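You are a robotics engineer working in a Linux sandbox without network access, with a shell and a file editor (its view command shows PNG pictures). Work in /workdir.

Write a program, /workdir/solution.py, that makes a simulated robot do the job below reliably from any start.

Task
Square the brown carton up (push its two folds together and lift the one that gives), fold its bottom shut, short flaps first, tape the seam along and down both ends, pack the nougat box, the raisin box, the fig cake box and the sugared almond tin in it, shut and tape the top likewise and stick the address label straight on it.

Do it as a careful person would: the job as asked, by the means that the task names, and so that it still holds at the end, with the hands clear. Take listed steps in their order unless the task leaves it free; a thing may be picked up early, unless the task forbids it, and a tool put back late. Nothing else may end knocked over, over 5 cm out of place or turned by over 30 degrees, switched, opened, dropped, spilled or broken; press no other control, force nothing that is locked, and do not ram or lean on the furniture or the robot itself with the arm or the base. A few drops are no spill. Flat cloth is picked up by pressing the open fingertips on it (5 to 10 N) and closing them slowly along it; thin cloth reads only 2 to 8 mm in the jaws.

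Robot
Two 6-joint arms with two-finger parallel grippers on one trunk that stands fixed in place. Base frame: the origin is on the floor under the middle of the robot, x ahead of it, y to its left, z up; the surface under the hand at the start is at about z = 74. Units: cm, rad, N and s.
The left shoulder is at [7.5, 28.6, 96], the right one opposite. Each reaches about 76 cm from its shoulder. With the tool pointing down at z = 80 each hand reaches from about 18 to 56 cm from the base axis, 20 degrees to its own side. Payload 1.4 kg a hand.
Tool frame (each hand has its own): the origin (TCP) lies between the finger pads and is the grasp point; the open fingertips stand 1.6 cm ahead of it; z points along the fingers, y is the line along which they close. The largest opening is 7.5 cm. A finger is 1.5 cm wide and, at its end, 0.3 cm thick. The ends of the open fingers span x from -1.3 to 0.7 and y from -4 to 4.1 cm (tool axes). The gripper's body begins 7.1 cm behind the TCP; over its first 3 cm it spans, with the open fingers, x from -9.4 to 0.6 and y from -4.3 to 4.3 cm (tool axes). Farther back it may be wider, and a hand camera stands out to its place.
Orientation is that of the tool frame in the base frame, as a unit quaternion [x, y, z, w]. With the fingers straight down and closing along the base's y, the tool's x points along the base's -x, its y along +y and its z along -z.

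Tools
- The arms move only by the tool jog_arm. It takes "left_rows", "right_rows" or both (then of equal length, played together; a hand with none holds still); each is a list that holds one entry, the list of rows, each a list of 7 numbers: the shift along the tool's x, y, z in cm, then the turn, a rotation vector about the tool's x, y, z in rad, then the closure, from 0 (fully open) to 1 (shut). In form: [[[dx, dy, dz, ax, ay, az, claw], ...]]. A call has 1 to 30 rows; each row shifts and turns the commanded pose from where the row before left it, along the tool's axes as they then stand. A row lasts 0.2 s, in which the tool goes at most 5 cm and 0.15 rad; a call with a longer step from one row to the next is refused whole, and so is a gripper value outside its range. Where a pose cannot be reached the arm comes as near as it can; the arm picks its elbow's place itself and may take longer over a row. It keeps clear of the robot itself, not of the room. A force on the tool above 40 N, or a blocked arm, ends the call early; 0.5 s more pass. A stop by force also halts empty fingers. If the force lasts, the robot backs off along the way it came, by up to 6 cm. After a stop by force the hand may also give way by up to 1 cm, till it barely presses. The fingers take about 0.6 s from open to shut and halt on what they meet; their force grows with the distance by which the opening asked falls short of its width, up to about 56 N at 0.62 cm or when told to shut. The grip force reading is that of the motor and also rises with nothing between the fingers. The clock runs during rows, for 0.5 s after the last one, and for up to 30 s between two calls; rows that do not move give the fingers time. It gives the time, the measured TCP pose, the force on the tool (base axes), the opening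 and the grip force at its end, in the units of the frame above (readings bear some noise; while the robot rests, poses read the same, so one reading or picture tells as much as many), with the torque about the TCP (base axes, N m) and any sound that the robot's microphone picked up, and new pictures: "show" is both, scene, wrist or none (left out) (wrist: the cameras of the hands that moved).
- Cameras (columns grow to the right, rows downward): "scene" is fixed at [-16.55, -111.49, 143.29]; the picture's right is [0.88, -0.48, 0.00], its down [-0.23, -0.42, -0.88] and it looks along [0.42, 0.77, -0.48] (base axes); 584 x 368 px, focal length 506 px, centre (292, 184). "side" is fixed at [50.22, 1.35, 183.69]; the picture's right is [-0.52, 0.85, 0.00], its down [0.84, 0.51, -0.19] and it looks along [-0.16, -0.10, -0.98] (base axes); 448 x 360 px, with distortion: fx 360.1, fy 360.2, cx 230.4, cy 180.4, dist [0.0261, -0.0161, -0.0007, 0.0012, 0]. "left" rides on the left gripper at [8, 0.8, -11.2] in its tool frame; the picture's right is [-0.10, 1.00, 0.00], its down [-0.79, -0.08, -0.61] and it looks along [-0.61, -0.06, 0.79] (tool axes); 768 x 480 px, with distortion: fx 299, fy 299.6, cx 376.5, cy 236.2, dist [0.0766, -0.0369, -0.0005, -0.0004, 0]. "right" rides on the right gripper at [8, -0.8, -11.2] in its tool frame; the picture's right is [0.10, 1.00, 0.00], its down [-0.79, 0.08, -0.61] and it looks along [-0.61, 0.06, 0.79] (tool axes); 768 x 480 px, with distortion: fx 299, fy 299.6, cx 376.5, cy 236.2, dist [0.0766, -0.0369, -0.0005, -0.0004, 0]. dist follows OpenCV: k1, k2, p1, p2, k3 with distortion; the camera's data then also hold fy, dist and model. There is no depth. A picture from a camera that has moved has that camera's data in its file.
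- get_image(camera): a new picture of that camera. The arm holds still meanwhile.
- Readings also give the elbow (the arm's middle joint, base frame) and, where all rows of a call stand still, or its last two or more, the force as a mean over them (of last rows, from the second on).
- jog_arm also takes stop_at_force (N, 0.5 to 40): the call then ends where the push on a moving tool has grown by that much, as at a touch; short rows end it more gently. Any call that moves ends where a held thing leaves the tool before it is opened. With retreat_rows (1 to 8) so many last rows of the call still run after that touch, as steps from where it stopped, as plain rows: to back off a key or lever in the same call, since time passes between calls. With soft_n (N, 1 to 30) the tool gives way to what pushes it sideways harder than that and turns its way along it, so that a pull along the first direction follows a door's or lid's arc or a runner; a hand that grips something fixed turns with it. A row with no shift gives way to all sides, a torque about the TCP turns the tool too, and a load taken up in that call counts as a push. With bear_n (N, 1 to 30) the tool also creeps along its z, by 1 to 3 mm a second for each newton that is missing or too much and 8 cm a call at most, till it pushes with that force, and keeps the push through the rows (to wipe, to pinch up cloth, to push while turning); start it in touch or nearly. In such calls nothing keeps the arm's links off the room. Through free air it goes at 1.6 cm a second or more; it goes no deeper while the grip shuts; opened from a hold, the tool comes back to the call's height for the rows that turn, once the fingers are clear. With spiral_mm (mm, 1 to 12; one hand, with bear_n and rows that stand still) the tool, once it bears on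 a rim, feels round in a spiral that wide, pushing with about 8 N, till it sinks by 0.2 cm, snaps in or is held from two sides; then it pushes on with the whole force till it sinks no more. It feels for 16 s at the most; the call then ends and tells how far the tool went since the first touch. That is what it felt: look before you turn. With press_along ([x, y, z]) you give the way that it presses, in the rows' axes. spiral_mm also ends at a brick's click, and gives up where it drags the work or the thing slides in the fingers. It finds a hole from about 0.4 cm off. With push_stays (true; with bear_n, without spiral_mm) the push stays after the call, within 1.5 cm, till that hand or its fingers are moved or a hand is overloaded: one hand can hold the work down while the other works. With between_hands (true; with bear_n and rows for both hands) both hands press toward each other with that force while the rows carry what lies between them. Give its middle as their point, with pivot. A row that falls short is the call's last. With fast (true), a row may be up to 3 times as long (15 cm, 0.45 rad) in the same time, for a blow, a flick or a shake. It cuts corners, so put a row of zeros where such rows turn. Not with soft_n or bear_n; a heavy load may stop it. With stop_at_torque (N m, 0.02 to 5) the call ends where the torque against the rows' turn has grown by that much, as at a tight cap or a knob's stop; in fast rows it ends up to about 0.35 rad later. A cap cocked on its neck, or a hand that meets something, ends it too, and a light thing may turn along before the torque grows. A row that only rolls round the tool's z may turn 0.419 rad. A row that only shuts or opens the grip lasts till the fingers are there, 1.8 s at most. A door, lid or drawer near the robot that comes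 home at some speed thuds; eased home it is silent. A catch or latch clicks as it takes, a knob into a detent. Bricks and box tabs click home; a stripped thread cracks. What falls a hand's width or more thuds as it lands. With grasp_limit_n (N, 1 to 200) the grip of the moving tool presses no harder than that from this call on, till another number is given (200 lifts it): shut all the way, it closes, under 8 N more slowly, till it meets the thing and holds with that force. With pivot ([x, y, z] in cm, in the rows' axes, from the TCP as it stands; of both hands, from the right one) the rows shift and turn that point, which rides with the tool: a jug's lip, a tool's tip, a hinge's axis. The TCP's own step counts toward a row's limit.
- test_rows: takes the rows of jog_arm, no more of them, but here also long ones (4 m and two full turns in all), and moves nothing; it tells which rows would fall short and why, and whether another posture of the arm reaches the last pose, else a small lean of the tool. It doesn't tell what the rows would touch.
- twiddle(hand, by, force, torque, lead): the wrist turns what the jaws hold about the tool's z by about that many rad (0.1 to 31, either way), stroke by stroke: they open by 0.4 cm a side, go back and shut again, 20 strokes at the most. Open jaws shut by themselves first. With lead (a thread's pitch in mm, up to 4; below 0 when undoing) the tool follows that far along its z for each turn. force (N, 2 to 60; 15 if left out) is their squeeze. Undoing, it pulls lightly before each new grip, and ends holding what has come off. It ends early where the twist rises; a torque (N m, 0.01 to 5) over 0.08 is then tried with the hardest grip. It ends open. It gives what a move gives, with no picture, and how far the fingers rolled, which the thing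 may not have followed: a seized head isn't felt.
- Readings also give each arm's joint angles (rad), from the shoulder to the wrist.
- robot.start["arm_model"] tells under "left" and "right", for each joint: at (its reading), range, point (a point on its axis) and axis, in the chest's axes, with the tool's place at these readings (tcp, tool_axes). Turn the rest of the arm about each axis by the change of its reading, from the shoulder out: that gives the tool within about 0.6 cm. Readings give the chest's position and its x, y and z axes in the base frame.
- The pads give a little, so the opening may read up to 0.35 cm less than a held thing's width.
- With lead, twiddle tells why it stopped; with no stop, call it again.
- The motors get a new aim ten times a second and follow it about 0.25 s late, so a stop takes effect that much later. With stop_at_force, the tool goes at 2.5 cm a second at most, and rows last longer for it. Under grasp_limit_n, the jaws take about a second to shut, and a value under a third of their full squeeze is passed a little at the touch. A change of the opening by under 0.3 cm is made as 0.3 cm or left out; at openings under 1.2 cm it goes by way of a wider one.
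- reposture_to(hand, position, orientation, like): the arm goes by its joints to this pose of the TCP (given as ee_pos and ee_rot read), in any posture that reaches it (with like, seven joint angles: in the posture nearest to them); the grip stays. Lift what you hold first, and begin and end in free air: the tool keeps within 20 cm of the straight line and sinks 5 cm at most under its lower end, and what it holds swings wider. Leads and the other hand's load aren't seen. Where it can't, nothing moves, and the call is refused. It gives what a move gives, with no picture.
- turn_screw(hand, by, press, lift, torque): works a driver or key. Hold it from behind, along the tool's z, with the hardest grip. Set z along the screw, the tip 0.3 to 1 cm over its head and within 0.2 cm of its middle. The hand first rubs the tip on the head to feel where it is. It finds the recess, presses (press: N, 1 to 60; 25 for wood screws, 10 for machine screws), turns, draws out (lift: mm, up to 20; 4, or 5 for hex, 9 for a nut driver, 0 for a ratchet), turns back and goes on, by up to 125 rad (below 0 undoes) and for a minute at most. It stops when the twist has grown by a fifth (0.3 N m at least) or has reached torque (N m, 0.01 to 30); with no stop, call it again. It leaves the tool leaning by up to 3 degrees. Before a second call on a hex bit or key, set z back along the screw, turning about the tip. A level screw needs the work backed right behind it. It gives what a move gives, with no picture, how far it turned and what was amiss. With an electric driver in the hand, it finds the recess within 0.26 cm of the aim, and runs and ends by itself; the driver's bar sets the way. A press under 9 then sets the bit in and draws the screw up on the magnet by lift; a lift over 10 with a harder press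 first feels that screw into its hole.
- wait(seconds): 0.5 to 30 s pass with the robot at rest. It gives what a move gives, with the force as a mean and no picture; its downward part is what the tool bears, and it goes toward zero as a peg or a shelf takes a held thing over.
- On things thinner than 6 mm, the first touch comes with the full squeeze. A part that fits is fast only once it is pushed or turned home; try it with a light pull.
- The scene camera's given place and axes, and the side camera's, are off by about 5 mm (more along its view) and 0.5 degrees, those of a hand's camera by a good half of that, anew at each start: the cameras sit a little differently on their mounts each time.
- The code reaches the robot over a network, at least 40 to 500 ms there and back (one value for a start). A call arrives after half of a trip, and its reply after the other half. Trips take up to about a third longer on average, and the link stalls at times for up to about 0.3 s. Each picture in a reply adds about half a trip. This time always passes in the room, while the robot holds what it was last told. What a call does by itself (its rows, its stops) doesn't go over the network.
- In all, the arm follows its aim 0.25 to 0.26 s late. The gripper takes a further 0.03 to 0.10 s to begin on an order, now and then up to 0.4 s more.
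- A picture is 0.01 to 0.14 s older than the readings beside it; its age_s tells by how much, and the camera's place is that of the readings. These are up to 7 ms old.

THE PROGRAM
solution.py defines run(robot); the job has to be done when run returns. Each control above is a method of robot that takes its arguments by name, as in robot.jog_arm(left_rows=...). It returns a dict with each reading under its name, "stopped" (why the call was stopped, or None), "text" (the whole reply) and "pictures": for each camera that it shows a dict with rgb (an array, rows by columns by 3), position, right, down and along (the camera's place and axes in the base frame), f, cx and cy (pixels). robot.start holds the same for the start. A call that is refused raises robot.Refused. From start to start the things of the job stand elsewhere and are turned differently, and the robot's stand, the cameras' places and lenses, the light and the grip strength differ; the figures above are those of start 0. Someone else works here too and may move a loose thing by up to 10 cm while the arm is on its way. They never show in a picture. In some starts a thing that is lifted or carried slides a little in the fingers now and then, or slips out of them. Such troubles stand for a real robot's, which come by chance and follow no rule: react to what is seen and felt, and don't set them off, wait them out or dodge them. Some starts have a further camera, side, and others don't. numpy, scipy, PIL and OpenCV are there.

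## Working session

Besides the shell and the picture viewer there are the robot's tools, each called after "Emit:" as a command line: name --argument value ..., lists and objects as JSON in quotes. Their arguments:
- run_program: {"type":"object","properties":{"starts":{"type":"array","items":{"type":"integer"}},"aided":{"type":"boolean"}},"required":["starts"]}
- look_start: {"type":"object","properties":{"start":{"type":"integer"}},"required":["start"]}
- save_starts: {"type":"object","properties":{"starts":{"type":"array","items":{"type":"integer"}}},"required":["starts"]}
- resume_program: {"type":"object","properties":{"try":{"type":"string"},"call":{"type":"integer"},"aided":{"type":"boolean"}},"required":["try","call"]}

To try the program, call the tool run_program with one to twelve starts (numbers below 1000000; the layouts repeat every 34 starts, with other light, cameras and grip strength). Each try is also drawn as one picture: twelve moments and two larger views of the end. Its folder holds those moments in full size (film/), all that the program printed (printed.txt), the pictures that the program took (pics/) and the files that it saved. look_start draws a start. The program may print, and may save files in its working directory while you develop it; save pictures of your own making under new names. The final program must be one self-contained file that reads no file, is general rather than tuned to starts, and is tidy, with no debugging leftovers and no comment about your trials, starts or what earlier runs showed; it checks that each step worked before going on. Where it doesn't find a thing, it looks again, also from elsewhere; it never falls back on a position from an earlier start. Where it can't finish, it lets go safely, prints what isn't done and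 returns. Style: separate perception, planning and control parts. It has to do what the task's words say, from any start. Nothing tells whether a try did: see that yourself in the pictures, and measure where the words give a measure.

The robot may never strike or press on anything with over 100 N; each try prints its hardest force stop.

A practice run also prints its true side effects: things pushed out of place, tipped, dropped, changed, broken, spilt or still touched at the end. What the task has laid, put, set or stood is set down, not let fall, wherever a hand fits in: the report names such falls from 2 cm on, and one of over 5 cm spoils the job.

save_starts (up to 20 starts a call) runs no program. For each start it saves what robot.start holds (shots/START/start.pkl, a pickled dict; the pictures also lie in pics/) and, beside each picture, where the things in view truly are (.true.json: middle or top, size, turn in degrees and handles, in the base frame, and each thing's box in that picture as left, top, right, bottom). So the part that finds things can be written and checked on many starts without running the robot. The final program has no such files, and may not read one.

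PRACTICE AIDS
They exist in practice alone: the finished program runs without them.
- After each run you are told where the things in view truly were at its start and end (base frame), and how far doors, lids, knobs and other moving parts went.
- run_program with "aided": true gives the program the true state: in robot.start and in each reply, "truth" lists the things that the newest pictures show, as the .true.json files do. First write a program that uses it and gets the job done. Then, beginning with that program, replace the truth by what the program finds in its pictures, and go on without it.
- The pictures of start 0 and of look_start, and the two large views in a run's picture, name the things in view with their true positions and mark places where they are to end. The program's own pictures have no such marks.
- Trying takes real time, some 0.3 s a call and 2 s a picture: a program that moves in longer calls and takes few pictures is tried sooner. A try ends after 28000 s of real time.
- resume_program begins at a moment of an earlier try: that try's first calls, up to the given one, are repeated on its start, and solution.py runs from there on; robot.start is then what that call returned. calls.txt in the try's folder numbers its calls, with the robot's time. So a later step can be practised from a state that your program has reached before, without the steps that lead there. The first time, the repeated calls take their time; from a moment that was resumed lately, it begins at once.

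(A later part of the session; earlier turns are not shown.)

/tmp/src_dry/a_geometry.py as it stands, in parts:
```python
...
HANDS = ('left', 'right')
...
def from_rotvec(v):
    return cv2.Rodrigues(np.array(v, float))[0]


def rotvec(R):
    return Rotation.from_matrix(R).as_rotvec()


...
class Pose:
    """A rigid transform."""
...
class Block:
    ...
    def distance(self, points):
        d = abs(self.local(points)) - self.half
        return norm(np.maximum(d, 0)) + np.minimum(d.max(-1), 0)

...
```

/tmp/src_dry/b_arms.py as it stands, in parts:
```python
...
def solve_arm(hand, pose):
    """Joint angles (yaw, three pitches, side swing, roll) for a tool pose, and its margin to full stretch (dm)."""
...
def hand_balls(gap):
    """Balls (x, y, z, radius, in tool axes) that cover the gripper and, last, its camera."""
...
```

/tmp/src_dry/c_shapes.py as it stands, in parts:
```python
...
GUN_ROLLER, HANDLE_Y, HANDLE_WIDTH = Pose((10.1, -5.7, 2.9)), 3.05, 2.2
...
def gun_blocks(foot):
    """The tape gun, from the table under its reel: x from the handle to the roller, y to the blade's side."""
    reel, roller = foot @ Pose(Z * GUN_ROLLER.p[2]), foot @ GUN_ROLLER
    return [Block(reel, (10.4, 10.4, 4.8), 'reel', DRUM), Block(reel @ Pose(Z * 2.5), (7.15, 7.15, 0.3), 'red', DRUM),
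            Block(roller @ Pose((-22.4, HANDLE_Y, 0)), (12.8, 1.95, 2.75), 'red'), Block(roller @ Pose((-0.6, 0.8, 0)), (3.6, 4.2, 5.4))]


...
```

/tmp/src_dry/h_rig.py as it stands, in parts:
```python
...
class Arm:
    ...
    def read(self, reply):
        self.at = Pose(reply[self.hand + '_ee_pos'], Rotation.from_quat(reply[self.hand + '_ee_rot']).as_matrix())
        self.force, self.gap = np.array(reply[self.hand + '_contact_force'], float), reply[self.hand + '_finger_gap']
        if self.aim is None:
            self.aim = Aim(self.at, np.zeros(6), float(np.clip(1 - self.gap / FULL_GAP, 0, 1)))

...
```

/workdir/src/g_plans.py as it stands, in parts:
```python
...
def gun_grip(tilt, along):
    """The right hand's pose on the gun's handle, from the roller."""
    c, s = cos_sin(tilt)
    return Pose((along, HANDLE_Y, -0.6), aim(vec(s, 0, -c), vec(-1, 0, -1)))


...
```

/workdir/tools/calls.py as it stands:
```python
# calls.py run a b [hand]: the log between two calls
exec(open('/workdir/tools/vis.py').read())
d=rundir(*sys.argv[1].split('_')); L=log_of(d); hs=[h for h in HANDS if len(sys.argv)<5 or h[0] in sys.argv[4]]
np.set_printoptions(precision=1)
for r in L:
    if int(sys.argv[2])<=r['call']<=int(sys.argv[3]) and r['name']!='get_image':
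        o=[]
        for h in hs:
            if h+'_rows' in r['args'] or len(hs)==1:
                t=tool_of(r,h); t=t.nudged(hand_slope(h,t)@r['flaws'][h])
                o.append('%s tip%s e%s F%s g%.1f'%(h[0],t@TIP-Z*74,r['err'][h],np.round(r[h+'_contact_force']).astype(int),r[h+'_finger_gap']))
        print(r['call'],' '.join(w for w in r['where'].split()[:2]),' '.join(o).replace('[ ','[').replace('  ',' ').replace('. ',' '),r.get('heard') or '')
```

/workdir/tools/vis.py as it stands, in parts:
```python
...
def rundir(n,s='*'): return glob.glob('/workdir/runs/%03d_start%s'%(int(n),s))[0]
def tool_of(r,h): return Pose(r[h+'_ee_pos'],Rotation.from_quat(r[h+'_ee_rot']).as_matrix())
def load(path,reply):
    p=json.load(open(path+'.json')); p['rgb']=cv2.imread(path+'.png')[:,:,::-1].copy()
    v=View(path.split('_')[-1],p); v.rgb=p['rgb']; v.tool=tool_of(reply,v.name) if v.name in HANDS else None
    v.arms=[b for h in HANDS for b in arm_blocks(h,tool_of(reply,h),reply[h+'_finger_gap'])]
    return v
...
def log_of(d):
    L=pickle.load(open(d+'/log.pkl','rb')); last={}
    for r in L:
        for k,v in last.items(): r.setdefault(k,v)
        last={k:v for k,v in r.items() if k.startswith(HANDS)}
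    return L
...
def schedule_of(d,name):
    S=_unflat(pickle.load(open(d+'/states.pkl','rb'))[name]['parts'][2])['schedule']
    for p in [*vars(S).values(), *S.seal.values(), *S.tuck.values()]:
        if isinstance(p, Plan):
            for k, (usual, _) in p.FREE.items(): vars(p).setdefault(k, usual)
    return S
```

View /workdir/runs/112_start43/film.png

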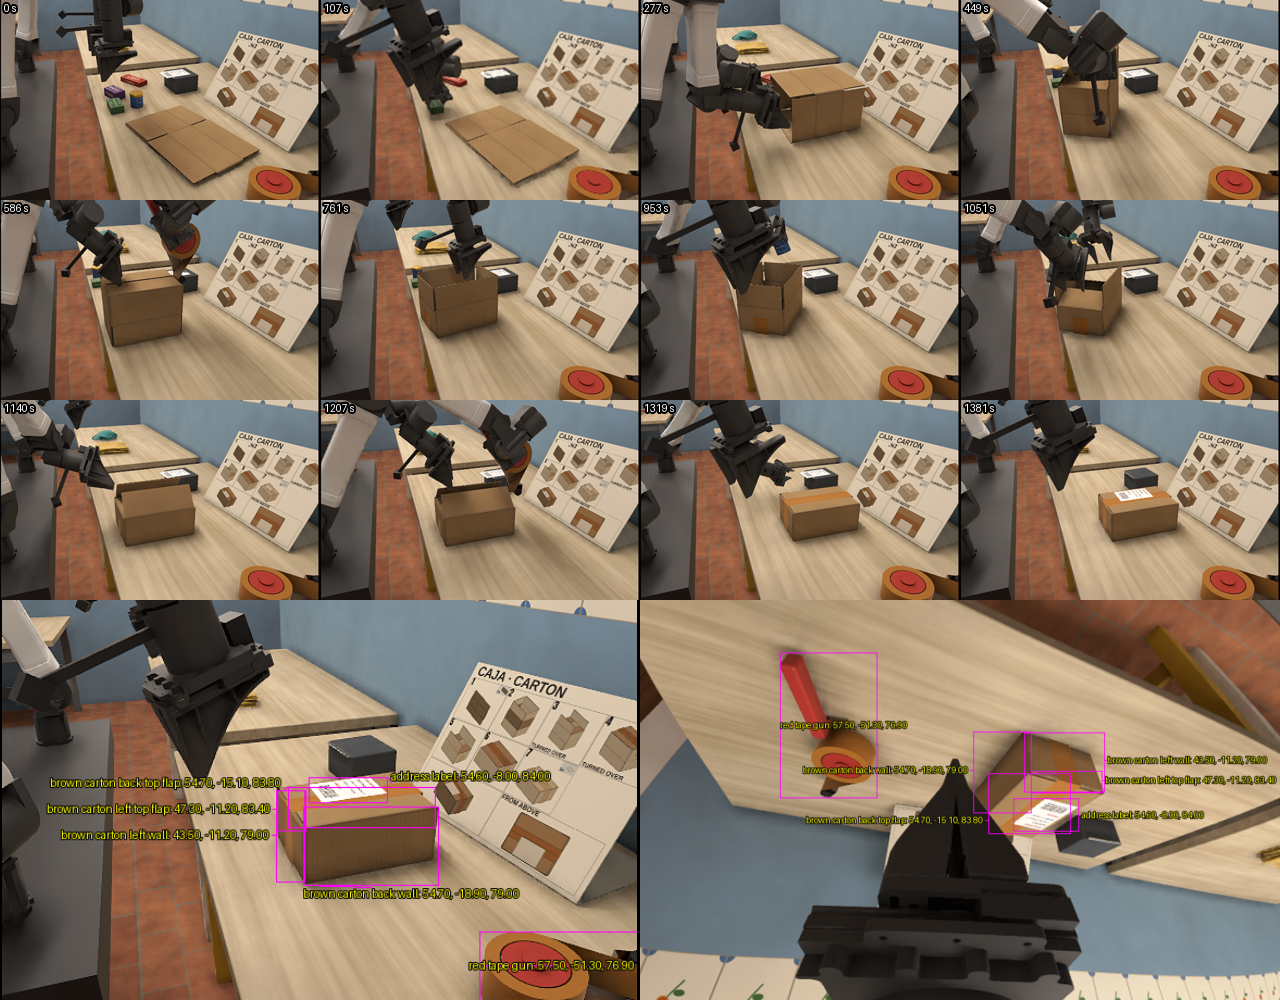

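View /workdir/runs/113_start58/film.png

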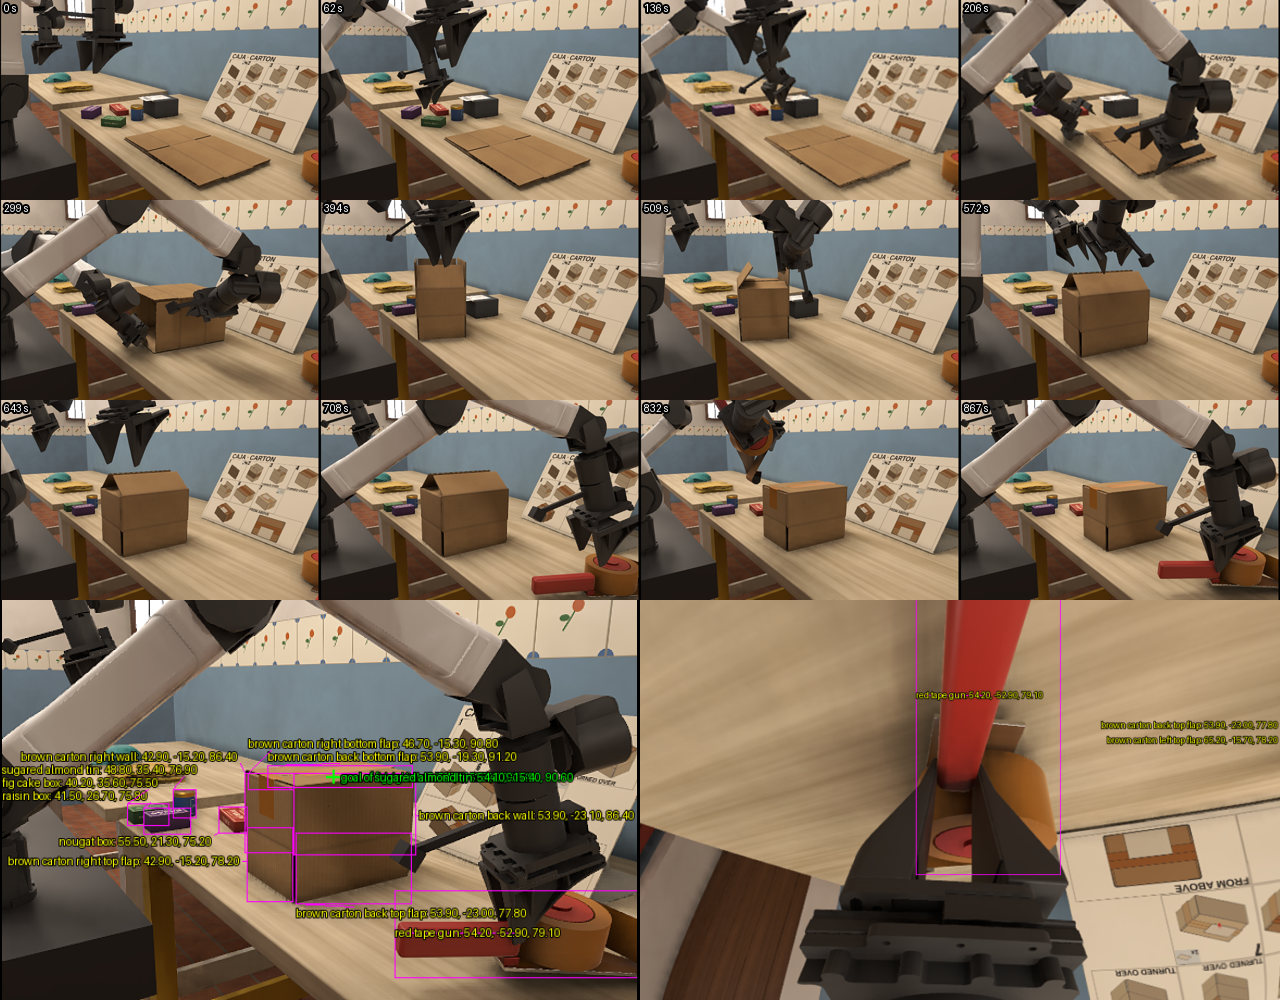

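```bash
cd /workdir; python3 tools/calls.py 113 419 453 r | cut -c1-200; python3 tools/calls.py 113 527 531 r | cut -c1-200; grep -E '#(453|459) ' runs/113_start58/trace.txt | cut -c200-300
```

```text
419 rest:2053 approach:2168 r tip[43.3 -24.3 24.2] e[0 0.1 0.1] F[-1 1 0] g5.4 
420 approach:2173 draw:2188 r tip[52.1 -66  5 ] e[-0.1 -0.1 -0.1] F[-1 2 0] g6.5 
424 approach:2178 draw:2188 r tip[52 -66  4.8] e[-0 -0.2 0.1] F[-2 3 0] g6.5 
425 approach:2178 draw:2188 r tip[52.1 -66.2  4.8] e[-0  0.1 0.1] F[-2 1 0] g6.5 
426 draw:2189 take_gun:2536 r tip[55.4 -65.2  1.3] e[0 -0.2 0 ] F[-2 2 1] g6.5 
427 draw:2189 take_gun:2536 r tip[55.8 -65.7  1.4] e[-0.3 0.3 -0.1] F[-3 2 1] g6.5 
428 draw:2189 take_gun:2536 r tip[55.4 -65.3  0.7] e[0 -0.1 0.7] F[2 -2 0] g6.5 
429 draw:2190 take_gun:2536 r tip[55.4 -65.4  0.6] e[0.1 0 0.7] F[-2 1 0] g2.2 
430 draw:2194 take_gun:2536 r tip[44.8 -51.6  0.5] e[0.9 -0.2 0.9] F[-3 1 2] g2.2 
431 draw:2194 take_gun:2536 r tip[45.3 -51.5  0.7] e[0.5 -0.3 0.7] F[-1 1 -1] g2.2 
432 draw:2194 take_gun:2536 r tip[45.6 -51.6  1 ] e[0.2 -0.2 0.4] F[-1 0 -2] g2.2 
433 draw:2195 take_gun:2536 r tip[45.6 -51.6  1 ] e[0.1 -0.1 0.4] F[0 1 0] g4.8 
434 draw:2196 take_gun:2536 r tip[43.8 -50.7  5.9] e[-1.2 0.4 -1 ] F[1 -1 0] g4.8 
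435 approach:2173 take:2424 r tip[53.1 -55.1  8 ] e[-0.5 0 -0.4] F[-3 2 0] g7.5 
439 approach:2178 take:2424 r tip[52.9 -55.5  7.9] e[-0.5 0.1 -0.3] F[-3 2 0] g7.5 
440 approach:2178 take:2424 r tip[52.2 -55.5  6.9] e[0.3 0.1 0.8] F[4 -2 0] g7.5 
441 approach:2178 take:2424 r tip[52.2 -55.4  7.3] e[0.2 0 0.4] F[2 0 0] g7.5 
442 take:2425 take_gun:2538 r tip[53.2 -55.9  4.3] e[0.3 -0 -0.8] F[-3 2 2] g7.5 
443 take:2425 take_gun:2538 r tip[53.5 -56  4.2] e[-0.1 0.1 -0.6] F[-3 2 3] g7.5 
444 take:2425 take_gun:2538 r tip[53.7 -56  4 ] e[-0.2 0.1 -0.5] F[-2 0 3] g7.5 
445 take:2426 take_gun:2538 r tip[54.8 -56.4  3 ] e[-1.1 0.4 -2.2] F[-5 2 9] g7.5 
446 take:2427 take_gun:2538 r tip[55.1 -56.5  2.9] e[-1.4 0.5 -2 ] F[-3 2 9] g2.2 
447 take:2431 take_gun:2538 r tip[54 -55.8  8.2] e[-0.3 -0.2 0.7] F[-1 -1 -5] g2.2 
448 approach:2173 tape:2546 r tip[54.3 -13.2 34 ] e[-0.1 -0.1 0.5] F[2 -1 -4] g2.2 
449 approach:2173 tape:2546 r tip[54.2 -13.2 34 ] e[-0.1 -0.1 0.4] F[2 -1 -4] g2.2 
527 set_down:2448 put_back:2630 r tip[51.3 -53.3 10.3] e[1.9 -2.4 -0.4] F[0 0 -4] g2.2 
528 lower:2437 set_down:2449 r tip[51 -53  5.1] e[2.1 -2.7 -0.2] F[-1 0 -4] g2.2 
529 back_off:2142 insist:2124 r tip[51 -53  5.1] e[2.1 -2.7 -0.2] F[0 0 -4] g2.2 
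530 back_off:2143 insist:2124 r tip[51 -53  5.1] e[2.1 -2.7 -0.2] F[0 0 -4] g2.2 
531 back_off:2154 insist:2124 r tip[51 -53  5.1] e[2.1 -2.7 -0.2] F[-1 0 -3] g2.2 
 2.1 0.3 3.3 0.5] 43 0.59 0s
 2.3 0.8 3.3 0.6] 47 0.58 0s
```

```bash
cd /workdir; grep -v heard runs/112_start43/trace.txt | grep -E 'mark|gun \[|box \[|tin \[|label|RETRY' | sed -E 's/see carton [a-z]+ \[[^]]*\] -> //; s/ up\[.*low\[[^]]*\]//' | cut -c1-170; cat tools/calls.py
```

```text
#0 == mark 0 sim 0 real 0
#22 find gun [62.1 -50.2 22.2] TRUE [59.1 -52.1 76.9] y22.0 t0 2s
#22 find nougat box [50.2 32.2 -59.1] TRUE [50.1 32 75.2] y-60.0 t0 1s
#22 find fig cake box [36.7 6.7 -86.9] TRUE [36.9 7 75.5] y-87.0 t0 1s
#22 find raisin box [38.6 18.8 -66 ] TRUE [38.7 18.8 75.8] y-66.0 t0 1s
#22 find sugared almond tin [45.4 7 0 ] TRUE [45.4 7.3 76.9] y66.0 t0 0s
#22 == mark 1 sim 36 real 67
#64 == mark 2 sim 125 real 169
#158 == mark 3 sim 259 real 359
#185 == mark 4 sim 311 real 448
#201 == mark 5 sim 339 real 483
#216 == mark 6 sim 362 real 514
#241 == mark 7 sim 392 real 557
#272 == mark 8 sim 440 real 638
#297 == mark 9 sim 477 real 693
#321 == mark 10 sim 509 real 735
#358 [42.6 -10.5 1 -1 92.2 51 86.3 50.7] 114 0.79 TRUE [42.7 -10.4 86.4] yaw 1 sh -1 gun [0.3 0.1 0 0.4 0.6 0.2] 40 0.57 0s
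#377 [42.4 -10.5 1.2 -0.8 90 87.5 89.9 86.2] 92 0.80 TRUE [42.6 -10.2 86.4] yaw 1 sh -1 gun [0.4 0.1 -0 0.4 -0.3 0.4] 37 0.57 0s
#388 [42.4 -10.5 1.2 -0.5 89.9 87.8 89.7 87 ] 129 0.83 TRUE [42.6 -10.2 86.4] yaw 1 sh -1 gun [0.5 0.1 -0.2 -0.3 -0.4 0.9] 43 0.59 0s
#422 == mark 11 sim 650 real 1021
#429 == mark 12 sim 664 real 1044
#452 == mark 13 sim 701 real 1095
#482 == mark 14 sim 755 real 1198
#517 [42.1 -2.6 56.1 0.8 -1.1 1 0.5 0.2] 75 0.72 TRUE [42.4 -2.2 79 ] yaw -124 sh 1 nougat box [-0.4 -0 -0 0.1 1.2 -0.2] 28 0.89 0s
#531 == mark 15 sim 828 real 1306
#550 [42.2 -2.5 55.3 0.5 -1.6 0.9 2.5 -0.4] 89 0.77 TRUE [42.5 -2.2 79 ] yaw -125 sh 1 fig cake box [0.2 -0 -0.1 -0 -2.5 -0 ] 20 0.90 0s
#564 == mark 16 sim 875 real 1383
#580 [41.9 -2.5 55.8 0.3 -3.1 -1.4 2.9 -0.1] 97 0.78 TRUE [42.2 -1.9 79 ] yaw -125 sh 1 raisin box [0.2 -0.1 -0 0.3 -1.4 -0.8] 21 0.86 0s
#590 == mark 17 sim 924 real 1471
#609 [41.7 -2.2 56.7 0.9 -1.8 -1.5 2.6 0.4] 89 0.78 TRUE [41.9 -1.6 79 ] yaw -124 sh 1 sugared almond tin [0 0 -0.3 -0 -1 -0 ] 13 0.75 0s
#621 == mark 18 sim 974 real 1547
#634 == mark 19 sim 998 real 1595
#649 == mark 20 sim 1021 real 1644
#674 == mark 21 sim 1051 real 1703
#706 == mark 22 sim 1104 real 1824
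#730 == mark 23 sim 1140 real 1892
#756 == mark 24 sim 1173 real 1948
#778 [46.3 -11.6 -1.1 0.2 85.6 47.8 75.8 50.5] 106 0.81 TRUE [46.4 -11.2 79 ] yaw 179 sh 0 gun [0.4 0.1 -0 0.1 -0.1 0.5] 33 0.52 0s
#801 [46.2 -11.6 -1.1 0.2 90 88 89.9 86.5] 96 0.86 TRUE [46.4 -11.2 79 ] yaw 179 sh 0 gun [0.5 0.1 -0 -0.1 -0.3 0.5] 29 0.52 0s
#811 [46.2 -11.6 -0.9 0.2 90 88.5 89.5 86.8] 138 0.87 TRUE [46.4 -11.2 79 ] yaw 179 sh 0 gun [0.5 0.1 -0 -1.1 0.3 0.9] 33 0.56 0s
#845 == mark 25 sim 1295 real 2256
#852 == mark 26 sim 1310 real 2280
#852 >> take the label
#870 == mark 27 sim 1336 real 2320
#870 >> stick the label on
#895 see label lrss [55 -8.7 -1.3] -> [54.4 -8.4 -0.5] 44 0.95 TRUE [54.6 -8 84 ] y-90.0 t0 0s
#895 == mark 28 sim 1376 real 2426
#896 == mark end sim 1381 real 2429
# calls.py run a b [hand]: the log between two calls
exec(open('/workdir/tools/vis.py').read())
d=rundir(*sys.argv[1].split('_')); L=log_of(d); hs=[h for h in HANDS if len(sys.argv)<5 or h[0] in sys.argv[4]]
np.set_printoptions(precision=1)
for r in L:
    if int(sys.argv[2])<=r['call']<=int(sys.argv[3]) and r['name']!='get_image':
        o=[]
        for h in hs:
            if h+'_rows' in r['args'] or len(hs)==1:
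                t=tool_of(r,h); t=t.nudged(hand_slope(h,t)@r['flaws'][h])
                o.append('%s tip%s e%s F%s g%.1f'%(h[0],t@TIP-Z*74,r['err'][h],np.round(r[h+'_contact_force']).astype(int),r[h+'_finger_gap']))
        print(r['call'],' '.join(w for w in r['where'].split()[:2]),' '.join(o).replace('[ ','[').replace('  ',' ').replace('. ',' '),r.get('heard') or '')
```

```bash
cd /workdir; cat > tools/integ.py <<'E'
# integ.py run a b hand: rows summed from the start against the readings
exec(open('/workdir/tools/vis.py').read())
d=rundir(*sys.argv[1].split('_')); L=log_of(d); h=[h for h in HANDS if h[0]==sys.argv[4]][0]
np.set_printoptions(precision=1)
C=None
for r in L:
    if h+'_ee_pos' not in r: continue
    t=tool_of(r,h)
    if C is None: C=t; continue
    for row in r['args'].get(h+'_rows',[[]])[0]: C=C@Pose(row[:3],from_rotvec(row[3:6]))
    if int(sys.argv[2])<=r['call']<=int(sys.argv[3]) and h+'_rows' in r['args']:
        print(r['call'],r['where'].split()[0],'cmd-at',C.p-t.p,np.degrees(rotvec(C.R@t.R.T)),'err',r['err'][h],'q',np.round(r[h+'_joint angles'],2).tolist(),[str(v)[:150] for k,v in r.items() if 'reach' in k])
E
python3 tools/integ.py 113 448 476 r | cut -c1-330;  python3 tools/integ.py 113 519 531 r | cut -c1-200; python3 - <<'E'
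exec(open('/workdir/tools/vis.py').read())
for run in ('112','113'):
    d=rundir(run); st=pickle.load(open(d+'/states.pkl','rb'))
    S=schedule_of(d,'11') if 0 else None
    t=st['11']['parts'][5]
    h=t['home'][2]; print(run,[ (k,np.round(v,1)) for k,v in st['11']['parts'][2]['schedule'][2]['seal'][17.15][2].items() if isinstance(v,float)], h['grip'][2]['p'], np.round(h['grip'][2]['R'][:,2],2))
E
```

```text
448 approach:2173 cmd-at [-1.3  0.5  3.4] [ 2.4 -5.5  2.9] err [-0.1 -0.1  0.5] q [-0.04, 0.58, 0.0, 1.29, 0.64, 0.35, 1.58] []
454 approach:2173 cmd-at [-1.   0.3  2.8] [ 1.4 -5.2  1.9] err [-0.1 -0.   0.1] q [-0.09, 0.55, 0.0, 1.27, 0.76, 0.38, 1.5] []
460 approach:2178 cmd-at [-1.   0.2  3. ] [ 2.2 -5.6  1.9] err [-0.1 -0.1  0.2] q [-0.09, 0.55, 0.0, 1.27, 0.76, 0.38, 1.49] []
461 approach:2178 cmd-at [-1.1  0.3  3.3] [ 2.1 -5.6  2.2] err [-0.1  0.1  0.3] q [-0.1, 0.55, 0.0, 1.28, 0.76, 0.38, 1.49] []
462 approach:2178 cmd-at [-1.2  0.4  3.4] [ 2.  -5.5  2.4] err [-0.   0.1  0.1] q [-0.1, 0.54, 0.0, 1.28, 0.76, 0.38, 1.5] []
467 roll:2513 cmd-at [-0.5  0.5  2.1] [ 2.1 -3.5  1.8] err [-0.1  0.2 -0.1] q [-0.09, 0.7, 0.0, 1.04, 0.97, 0.39, 1.5] []
468 roll:2514 cmd-at [-0.5  0.5  2.1] [ 2.9 -2.7  1.3] err [-0.2  0.2 -0.1] q [-0.09, 0.97, 0.0, 0.71, 1.21, 0.4, 1.49] []
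469 roll:2514 cmd-at [0.1 0.6 2.1] [ 3.  -0.8  1.3] err [0. 0. 0.] q [-0.08, 1.14, 0.0, 0.42, 1.42, 0.41, 1.52] ["row 3 (row 3: the arm can't take that pose from this posture; short by 0.7 cm and 0.035 rad)"]
470 roll:2514 cmd-at [-0.4  0.7  3.2] [4.7 5.8 1.1] err [ 0.1 -1.3 -0.9] q [-0.08, 1.15, 0.0, 0.4, 1.47, 0.34, 1.49] ["row 3 (row 3: the arm can't take that pose from this posture; short by 0.7 cm and 0.035 rad)"]
471 roll:2514 cmd-at [-0.8 -0.3  3.7] [4.6 4.2 1.1] err [0. 0. 0.] q [-0.08, 1.15, 0.0, 0.4, 1.47, 0.34, 1.49] ['row 1 (row 1: joint 4 at its end (1 is at the shoulder); short by 1.4 cm and 0.035 rad)']
472 roll:2514 cmd-at [-1.  -0.6  3.6] [4.1 8.3 1.2] err [ 0.8 -1.8 -3.2] q [-0.08, 0.99, 0.0, 0.57, 1.4, 0.32, 1.54] ['row 1 (row 1: joint 4 at its end (1 is at the shoulder); short by 1.4 cm and 0.035 rad)']
473 roll:2514 cmd-at [-0.8 -0.7  3.7] [5.8 5.6 1.3] err [ 1.8 -0.6 -1.2] q [-0.11, 0.74, 0.0, 1.02, 1.19, 0.31, 1.44] ['row 1 (row 1: joint 4 at its end (1 is at the shoulder); short by 1.4 cm and 0.035 rad)']
474 roll:2514 cmd-at [-0.5 -1.1  3.5] [ 2.8 -3.5  2.5] err [ 1.  -0.4 -1.5] q [-0.12, 0.49, 0.0, 1.41, 0.84, 0.3, 1.52] ['row 1 (row 1: joint 4 at its end (1 is at the shoulder); short by 1.4 cm and 0.035 rad)']
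475 roll:2514 cmd-at [ 0.2 -1.2  2.3] [ 2.8 -3.1  2.5] err [ 0.8 -0.3 -1.4] q [-0.13, 0.49, 0.0, 1.41, 0.83, 0.3, 1.51] ['row 1 (row 1: joint 4 at its end (1 is at the shoulder); short by 1.4 cm and 0.035 rad)']
519 roll:2514 cmd-at [ 2.1 -1.9  2. ] [ -5.  -10.9  -2.4] err [ 0.  -0.4 -0.8] q [-0.17, -0.16, 0.0, 2.84, -0.58, 0.25, 1.71] ['row 1 (row 1: joint 4 at its end (1 is at the shoulder); short by 1.4 cm
520 roll:2514 cmd-at [ 1.3 -1.6  2.8] [-3.  -9.3  0.7] err [-0.  -0.4 -0.6] q [-0.16, -0.15, 0.0, 2.63, -0.13, 0.26, 1.64] ['row 1 (row 1: joint 4 at its end (1 is at the shoulder); short by 1.4 cm an
521 roll:2513 cmd-at [ 0.3 -1.5  3. ] [ 1.4 -3.6  2.5] err [ 0.9 -0.5 -0.6] q [-0.17, -0.24, 0.0, 2.55, 0.35, 0.27, 1.5] ['row 1 (row 1: joint 4 at its end (1 is at the shoulder); short by 1.4 cm and 
522 roll:2514 cmd-at [ 0.  -1.3  3.2] [ 1.6 -3.9  2.4] err [ 0.7 -0.3 -2.1] q [-0.18, -0.34, 0.0, 2.25, 0.78, 0.27, 1.48] ['row 1 (row 1: joint 4 at its end (1 is at the shoulder); short by 1.4 cm and
527 set_down:2448 cmd-at [ 1.7 -2.1  1.7] [-2.  -1.9  0.8] err [ 1.9 -2.4 -0.4] q [-0.52, 0.83, 0.0, 1.13, 0.83, 1.48, 0.01] ['row 1 (row 1: joint 4 at its end (1 is at the shoulder); short by 1.4 cm 
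528 lower:2437 cmd-at [ 1.7 -2.   1.9] [-2.  -2.1  0.8] err [ 2.1 -2.7 -0.2] q [-0.52, 0.87, 0.0, 1.26, 0.66, 1.48, 0.01] ['row 1 (row 1: joint 4 at its end (1 is at the shoulder); short by 1.4 cm and
112 [('lean', np.float64(22.0)), ('weigh_tilt', np.float64(47.5)), ('weigh_x', np.float64(-6.4)), ('weigh_yaw', np.float64(-14.7)), ('grip_tilt', np.float64(28.5)), ('grip_along', np.float64(-18.5)), ('shift', np.float64(8.5)), ('side_lean', np.float64(40.0)), ('hinge', np.float64(17.2)), ('lack', np.float64(1.0))] [-8.21 -2.65  2.3 ] [ 0.44  0.   -0.9 ]
113 [('lean', np.float64(20.0)), ('weigh_tilt', np.float64(48.0)), ('weigh_x', np.float64(-6.5)), ('weigh_yaw', np.float64(-14.0)), ('grip_tilt', np.float64(25.1)), ('grip_along', np.float64(-18.2)), ('shift', np.float64(7.5)), ('side_lean', np.float64(40.9)), ('hinge', np.float64(17.2)), ('lack', np.float64(0.8))] [-5.94 -2.65  2.3 ] [ 0.34  0.   -0.94]
```

```bash
cd /workdir; ls runs/113_start58/ | head -5; ls runs/113_start58/*450* runs/113_start58/pics | head -8; cat tools/vis.py; cat tools/held.py; grep -n "out of reach" -r runs/*/trace.txt runs/*/calls.txt | head -5; sed -n 469,472p runs/113_start58/calls.txt | cut -c1-300
```

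```text
c002_right.json
c002_right.png
c004_left.json
c004_left.png
c006_right.json
runs/113_start58/c450_left.json
runs/113_start58/c450_left.png

runs/113_start58/pics:
000_left.json
000_left.png
000_right.json
000_right.png
import sys,json,glob,pickle,time,os
os.environ.setdefault('OPENBLAS_NUM_THREADS','1')
for _f in sorted(glob.glob('/workdir/src/[a-z]_*.py')): exec(compile(open(_f).read(),_f,'exec'))
np.set_printoptions(precision=2,suppress=True,linewidth=200)
def rundir(n,s='*'): return glob.glob('/workdir/runs/%03d_start%s'%(int(n),s))[0]
def tool_of(r,h): return Pose(r[h+'_ee_pos'],Rotation.from_quat(r[h+'_ee_rot']).as_matrix())
def load(path,reply):
    p=json.load(open(path+'.json')); p['rgb']=cv2.imread(path+'.png')[:,:,::-1].copy()
    v=View(path.split('_')[-1],p); v.rgb=p['rgb']; v.tool=tool_of(reply,v.name) if v.name in HANDS else None
    v.arms=[b for h in HANDS for b in arm_blocks(h,tool_of(reply,h),reply[h+'_finger_gap'])]
    return v
def things(s):
    T={}
    for f in [f for k in range(s%34,1000,34) for f in glob.glob('/workdir/shots/%d/pics/*.true.json'%k)]:
        j=json.load(open(f))
        for t in (j if isinstance(j,list) else j['things']): T[t['name']]=t
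    return T
def draw(view,e,found=None,scale=1,hid=True):
    im=cv2.resize(view.rgb[:,:,::-1],None,fx=scale,fy=scale,interpolation=cv2.INTER_CUBIC)
    if hid:
        g=np.stack(np.meshgrid(np.arange(im.shape[1]),np.arange(im.shape[0])),-1)/scale
        m=view.hidden(g,np.median(e.distance) if len(e.distance) else 200); im[m,0]=np.minimum(im[m,0].astype(int)+70,255)
    for i,(u,a,o) in enumerate(zip(e.uv,e.along,e.outer)):
        f=1 if found is None else found[i]
        col=((0,255,0) if o else (255,255,0)) if f>0.35 else ((0,0,255) if o else (255,0,255))
        cv2.line(im,*[tuple((((u+k*a+0.5)*scale-0.5)*16).round().astype(int).tolist()) for k in (-.3,.3)],col,1,cv2.LINE_AA,4)
    return im
def sheet(ims,cols,s=1,path='/workdir/view/a.png'):
    w,h=int(ims[0].shape[1]*s),int(ims[0].shape[0]*s)
    ims=[cv2.resize(i,(w,h),interpolation=cv2.INTER_AREA) for i in ims]
    while len(ims)%cols: ims.append(ims[0]*0)
    cv2.imwrite(path,np.vstack([np.hstack(ims[i:i+cols]) for i in range(0,len(ims),cols)]))
def text(im,s): cv2.putText(im,s,(4,20),0,.7,(0,255,255),2); return im
def log_of(d):
    L=pickle.load(open(d+'/log.pkl','rb')); last={}
    for r in L:
        for k,v in last.items(): r.setdefault(k,v)
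        last={k:v for k,v in r.items() if k.startswith(HANDS)}
    return L
def start_views(s):
    r=pickle.load(open('/workdir/shots/%d/start.pkl'%s,'rb')); V={}
    for n,p in r['pictures'].items():
        v=V[n]=View(n,p); v.tool=tool_of(r,n) if n in HANDS else None; v.rgb=p['rgb']; v.arms=[b for h in HANDS for b in arm_blocks(h,tool_of(r,h),r[h+'_finger_gap'])]
    return r,V
def true_flat(T):
    t=T['brown carton back wall']; return on_table(*t['centre'][:2],heading(-np.array(t['axis'])))@Pose((0,4,0))
def true_blocks(T):
    b=lying_carton(true_flat(T)@Pose(Y*3.5))
    if 'address label' in T: t=T['address label']; b+=feeder_blocks(on_table(*t['centre'][:2],t['yaw']+90))
    for n in GOODS:
        if n in T: b+=goods_blocks(n,on_table(*T[n]['centre'][:2],T[n]['yaw']))
    return b
def truth_of(r):
    return {t['name'].replace('brown carton ', '').replace('brown carton', 'front wall'):t for t in r.get('truth') or []}
def true_state(T):
    """middle pose (z toward top), shear, top flaps, bottom flaps; None if too few parts"""
    th=next((T[k]['now'] for k in ('left wall','right wall') if k in T),None)
    if th is None: return None
    cs=cos_sin; d=vec(-cs(th)[0],cs(th)[1],0); n=vec(cs(th)[1],cs(th)[0],0)
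    mid={'front':(vec(0,-7.5,0),-Y),'back':(vec(0,-7.5,0)+15*d,Y),'left':(vec(11,-7.5,0)+7.5*d,n),'right':(vec(-11,-7.5,0)+7.5*d,-n)}
    a,b=[],[]
    for w,(c,out) in mid.items():
        if w+' wall' in T: a.append(c); b.append(T[w+' wall']['centre'])
        for end,sg in (('bottom',-1),('top',1)):
            t=T.get('%s %s flap'%(w,end))
            if t:
                co,si=cs(t['now']); a.append(c+Z*sg*((4.8 if w in('front','back') else 4.4)+3.75*co)-out*3.75*si); b.append(t['centre'])
    if len(a)<4: return None
    a,b=np.array(a),np.array(b,float); R=Rotation.align_vectors(b-b.mean(0),a-a.mean(0))[0].as_matrix(); K=Pose(b.mean(0)-R@a.mean(0),R)
    fl=lambda end:np.array([T.get('%s %s flap'%(w,end),{}).get('now',np.nan) for w in ('left','back','right','front')])
    return K@Pose((-7.5*cs(th)[0],-7.5+7.5*cs(th)[1],0)),90-th,fl('top'),fl('bottom')
def upright(st):
    """x,y,yaw,shear,upper flaps; height; lower flaps"""
    M,sh,top,bot=st
    if M.R[2,2]>0.97: return np.r_[M.p[:2],M.yaw,sh,top],M.p[2]-74,bot
    if M.R[2,2]<-0.97: return np.r_[M.p[:2],M.yaw,-sh,bot[[0,3,2,1]]],M.p[2]-74,top[[0,3,2,1]]

def oracle(s,goods=True):
    """a world with the true layout"""
    S=pickle.load(open('/workdir/tools/surv_s.pkl','rb'))[s%34]; T=things(s); W=World()
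    if s%34==8: S['table'][1]=55
    S['gun']=np.array(S['gun'])-(0,0,3.5)
    for n in ('table','gun','poster'): W.put(n,LOOKS[n][0],S[n],[.3]*3)
    F=true_flat(T)@Pose(Y*3.5); W.put('carton',lying_carton,(*F.p[:2],F.yaw),[.3]*3)
    t=T['address label']; W.put('feeder',feeder_blocks,(*t['centre'][:2],wrap(t['yaw']+90)),[.3]*3)
    for n in GOODS if goods else ():
        if n in T: W.put(n,LOOKS[n][0],(*T[n]['centre'][:2],T[n]['yaw']),[.3]*3)
    return W

exec(open('/workdir/dev/dbg.py').read().split('#FLAT')[1])
def world_of(d,name):
    s=pickle.load(open(d+'/states.pkl','rb'))[name]; W=World(); vars(W).update(_unflat(s['parts'][0])); return W
def view_of(d,call,W):
    L=log_of(d); f=glob.glob(d+'/c%03d_*.png'%call)[0][:-4]; r=L[[x['call'] for x in L].index(call)]
    v=load(f,r); v.arms=[b for h in HANDS for b in arm_blocks(h,W.tool(h,tool_of(r,h)),r[h+'_finger_gap'])]
    if v.name in HANDS:
        k=v.tool@W.tool(v.name,v.tool).inv(); v.arms=[Block(k@b.pose,2*b.half,None,b.form) for b in v.arms]
    W.balance(v); return v
def schedule_of(d,name):
    S=_unflat(pickle.load(open(d+'/states.pkl','rb'))[name]['parts'][2])['schedule']
    for p in [*vars(S).values(), *S.seal.values(), *S.tuck.values()]:
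        if isinstance(p, Plan):
            for k, (usual, _) in p.FREE.items(): vars(p).setdefault(k, usual)
    return S
# held.py run a b name hand: the held thing's true pose from the tool
exec(open('/workdir/tools/vis.py').read())
d=rundir(*sys.argv[1].split('_')); L=log_of(d); name=sys.argv[4]; h=sys.argv[5] if len(sys.argv)>5 else 'left'
np.set_printoptions(precision=1)
for r in L:
    if int(sys.argv[2])<=r['call']<=int(sys.argv[3]):
        T=truth_of(r); k=[n for n in T if name in n]
        if k:
            t=T[k[0]]; p=tool_of(r,h); p=p.nudged(hand_slope(h,p)@r['flaws'][h])
            print(r['call'],r['where'].split()[0],'in tool',p.inv()@vec(*t['centre']),'c',np.array(t['centre']),'yaw',t.get('yaw'),'tilt',t.get('tilt'),'gap %.1f F %s'%(r[h+'_finger_gap'],r[h+'_gripper_force']),r.get('heard') or '')
469 752.5 s jog_arm
470 754.6 s jog_arm
471 755.5 s jog_arm
472 757.5 s jog_arm
```

```bash
cd /workdir; cat > /tmp/q.py <<'E'
exec(open('/workdir/tools/vis.py').read())
d=rundir(113); L=log_of(d)
s=pickle.load(open('/workdir/shots/24/start.pkl','rb'))
print([np.round(j['range'],3).tolist() for j in s['arm_model']['right']['joints']] if 'joints' in s['arm_model']['right'] else s['arm_model']['right'])
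for h,calls in (('right',(468,469)),('left',(531,))):
    C=None
    for r in L:
        if h+'_ee_pos' not in r: continue
        if C is None: C=tool_of(r,h); print('first',r['call'],r['name'],list(r['args'])); continue
        for i,row in enumerate(r['args'].get(h+'_rows',[[]])[0]):
            C=C@Pose(row[:3],from_rotvec(row[3:6]))
            if r['call'] in calls: print(r['call'],i+1,*solve_arm(h,C))
        if r['call'] in calls: print('  meas',solve_arm(h,tool_of(r,h))[0],r[h+'_joint angles'])
reel=gun_blocks(Pose())[0]
for t,a in ((30,-18.6),(26,-18.3),(25,-18.2),(20,-16),(20,-19),(22,-18.6),(35,-17.5),(40,-17)):
    g=GUN_ROLLER@gun_grip(t,a); b=hand_balls(7.5); dd=reel.distance(g@b[:,:3])-b[:,3]; print(t,a,'%.2f'%dd.min(),dd.argmin())
E
python3 /tmp/q.py 2>&1 | cut -c1-250
```

```text
{'at': [0.27786, 0.22637, 0.0, 1.64253, 1.26222, 1.55875, 0.27838], 'range': [[-2.58309, 3.01942], [-1.53589, 2.05949], [0.0, 0.0], [0.03491, 3.05433], [-1.53589, 1.53589], [0.03491, 3.10669], [-2.05949, 2.05949]], 'point': [[6.0, -30.0, -4.09], [7.9
first 1 jog_arm ['right_rows']
468 1 [-0.08  0.71  0.99  0.99  1.23 -1.49] 0.35597227090703
468 2 [-0.08  0.75  0.95  1.01  1.23 -1.49] 0.3259781031772981
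468 3 [-0.08  0.78  0.92  1.04  1.23 -1.49] 0.2947545570370657
468 4 [-0.08  0.82  0.88  1.07  1.23 -1.49] 0.26233444358352925
468 5 [-0.08  0.85  0.84  1.1   1.23 -1.49] 0.22875773099481336
468 6 [-0.08  0.89  0.79  1.14  1.23 -1.49] 0.1940758579329689
468 7 [-0.08  0.94  0.74  1.17  1.22 -1.5 ] 0.15836061245463567
468 8 [-0.08  0.94  0.74  1.17  1.22 -1.5 ] 0.15836061245463567
  meas [-0.09  0.97  0.71  1.21  1.17 -1.49] [-0.086, 0.972, 0.0, 0.712, 1.206, 0.401, 1.494]
469 1 [-0.08  1.    0.64  1.25  1.22 -1.5 ] 0.10030931973587016
469 2 [-0.07  1.1   0.43  1.39  1.22 -1.51] 0.02441265598175235
469 3 [-0.07  1.21  0.24  1.53  1.22 -1.51] -0.061823262715783756
469 4 [-0.07  1.21  0.24  1.53  1.22 -1.51] -0.061823262715783756
  meas [-0.08  1.14  0.43  1.41  1.16 -1.52] [-0.084, 1.141, 0.0, 0.421, 1.417, 0.407, 1.515]
first 1 jog_arm ['right_rows']
531 1 [-0.45  0.98  0.31  1.38 -0.53  0.77] 0.003428523734881139
531 2 [-0.44  1.    0.24  1.44 -0.54  0.76] -0.005470215643069309
531 3 [-0.43  0.95  0.24  1.46 -0.54  0.75] -0.01730322752219209
531 4 [-0.42  0.94  0.24  1.49 -0.55  0.74] -0.031109165023676156
531 5 [-0.41  0.92  0.24  1.51 -0.55  0.73] -0.06875610858971157
531 6 [-0.4   0.9   0.24  1.53 -0.55  0.73] -0.10784889054415814
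531 7 [-0.4   0.89  0.24  1.54 -0.56  0.72] -0.14835613001160083
531 8 [-0.39  0.87  0.24  1.56 -0.56  0.71] -0.1902462513921769
531 9 [-0.39  0.87  0.24  1.56 -0.56  0.71] -0.1902462513921769
  meas [-0.43  0.95  0.24  1.45 -0.54  0.75] [0.428, 0.932, 0.0, 0.279, 1.426, 1.033, 0.752]
30 -18.6 0.82 9
26 -18.3 0.29 9
25 -18.2 0.15 9
20 -16 -1.67 5
20 -19 0.38 9
22 -18.6 0.21 9
35 -17.5 0.21 5
40 -17 -0.15 5
```

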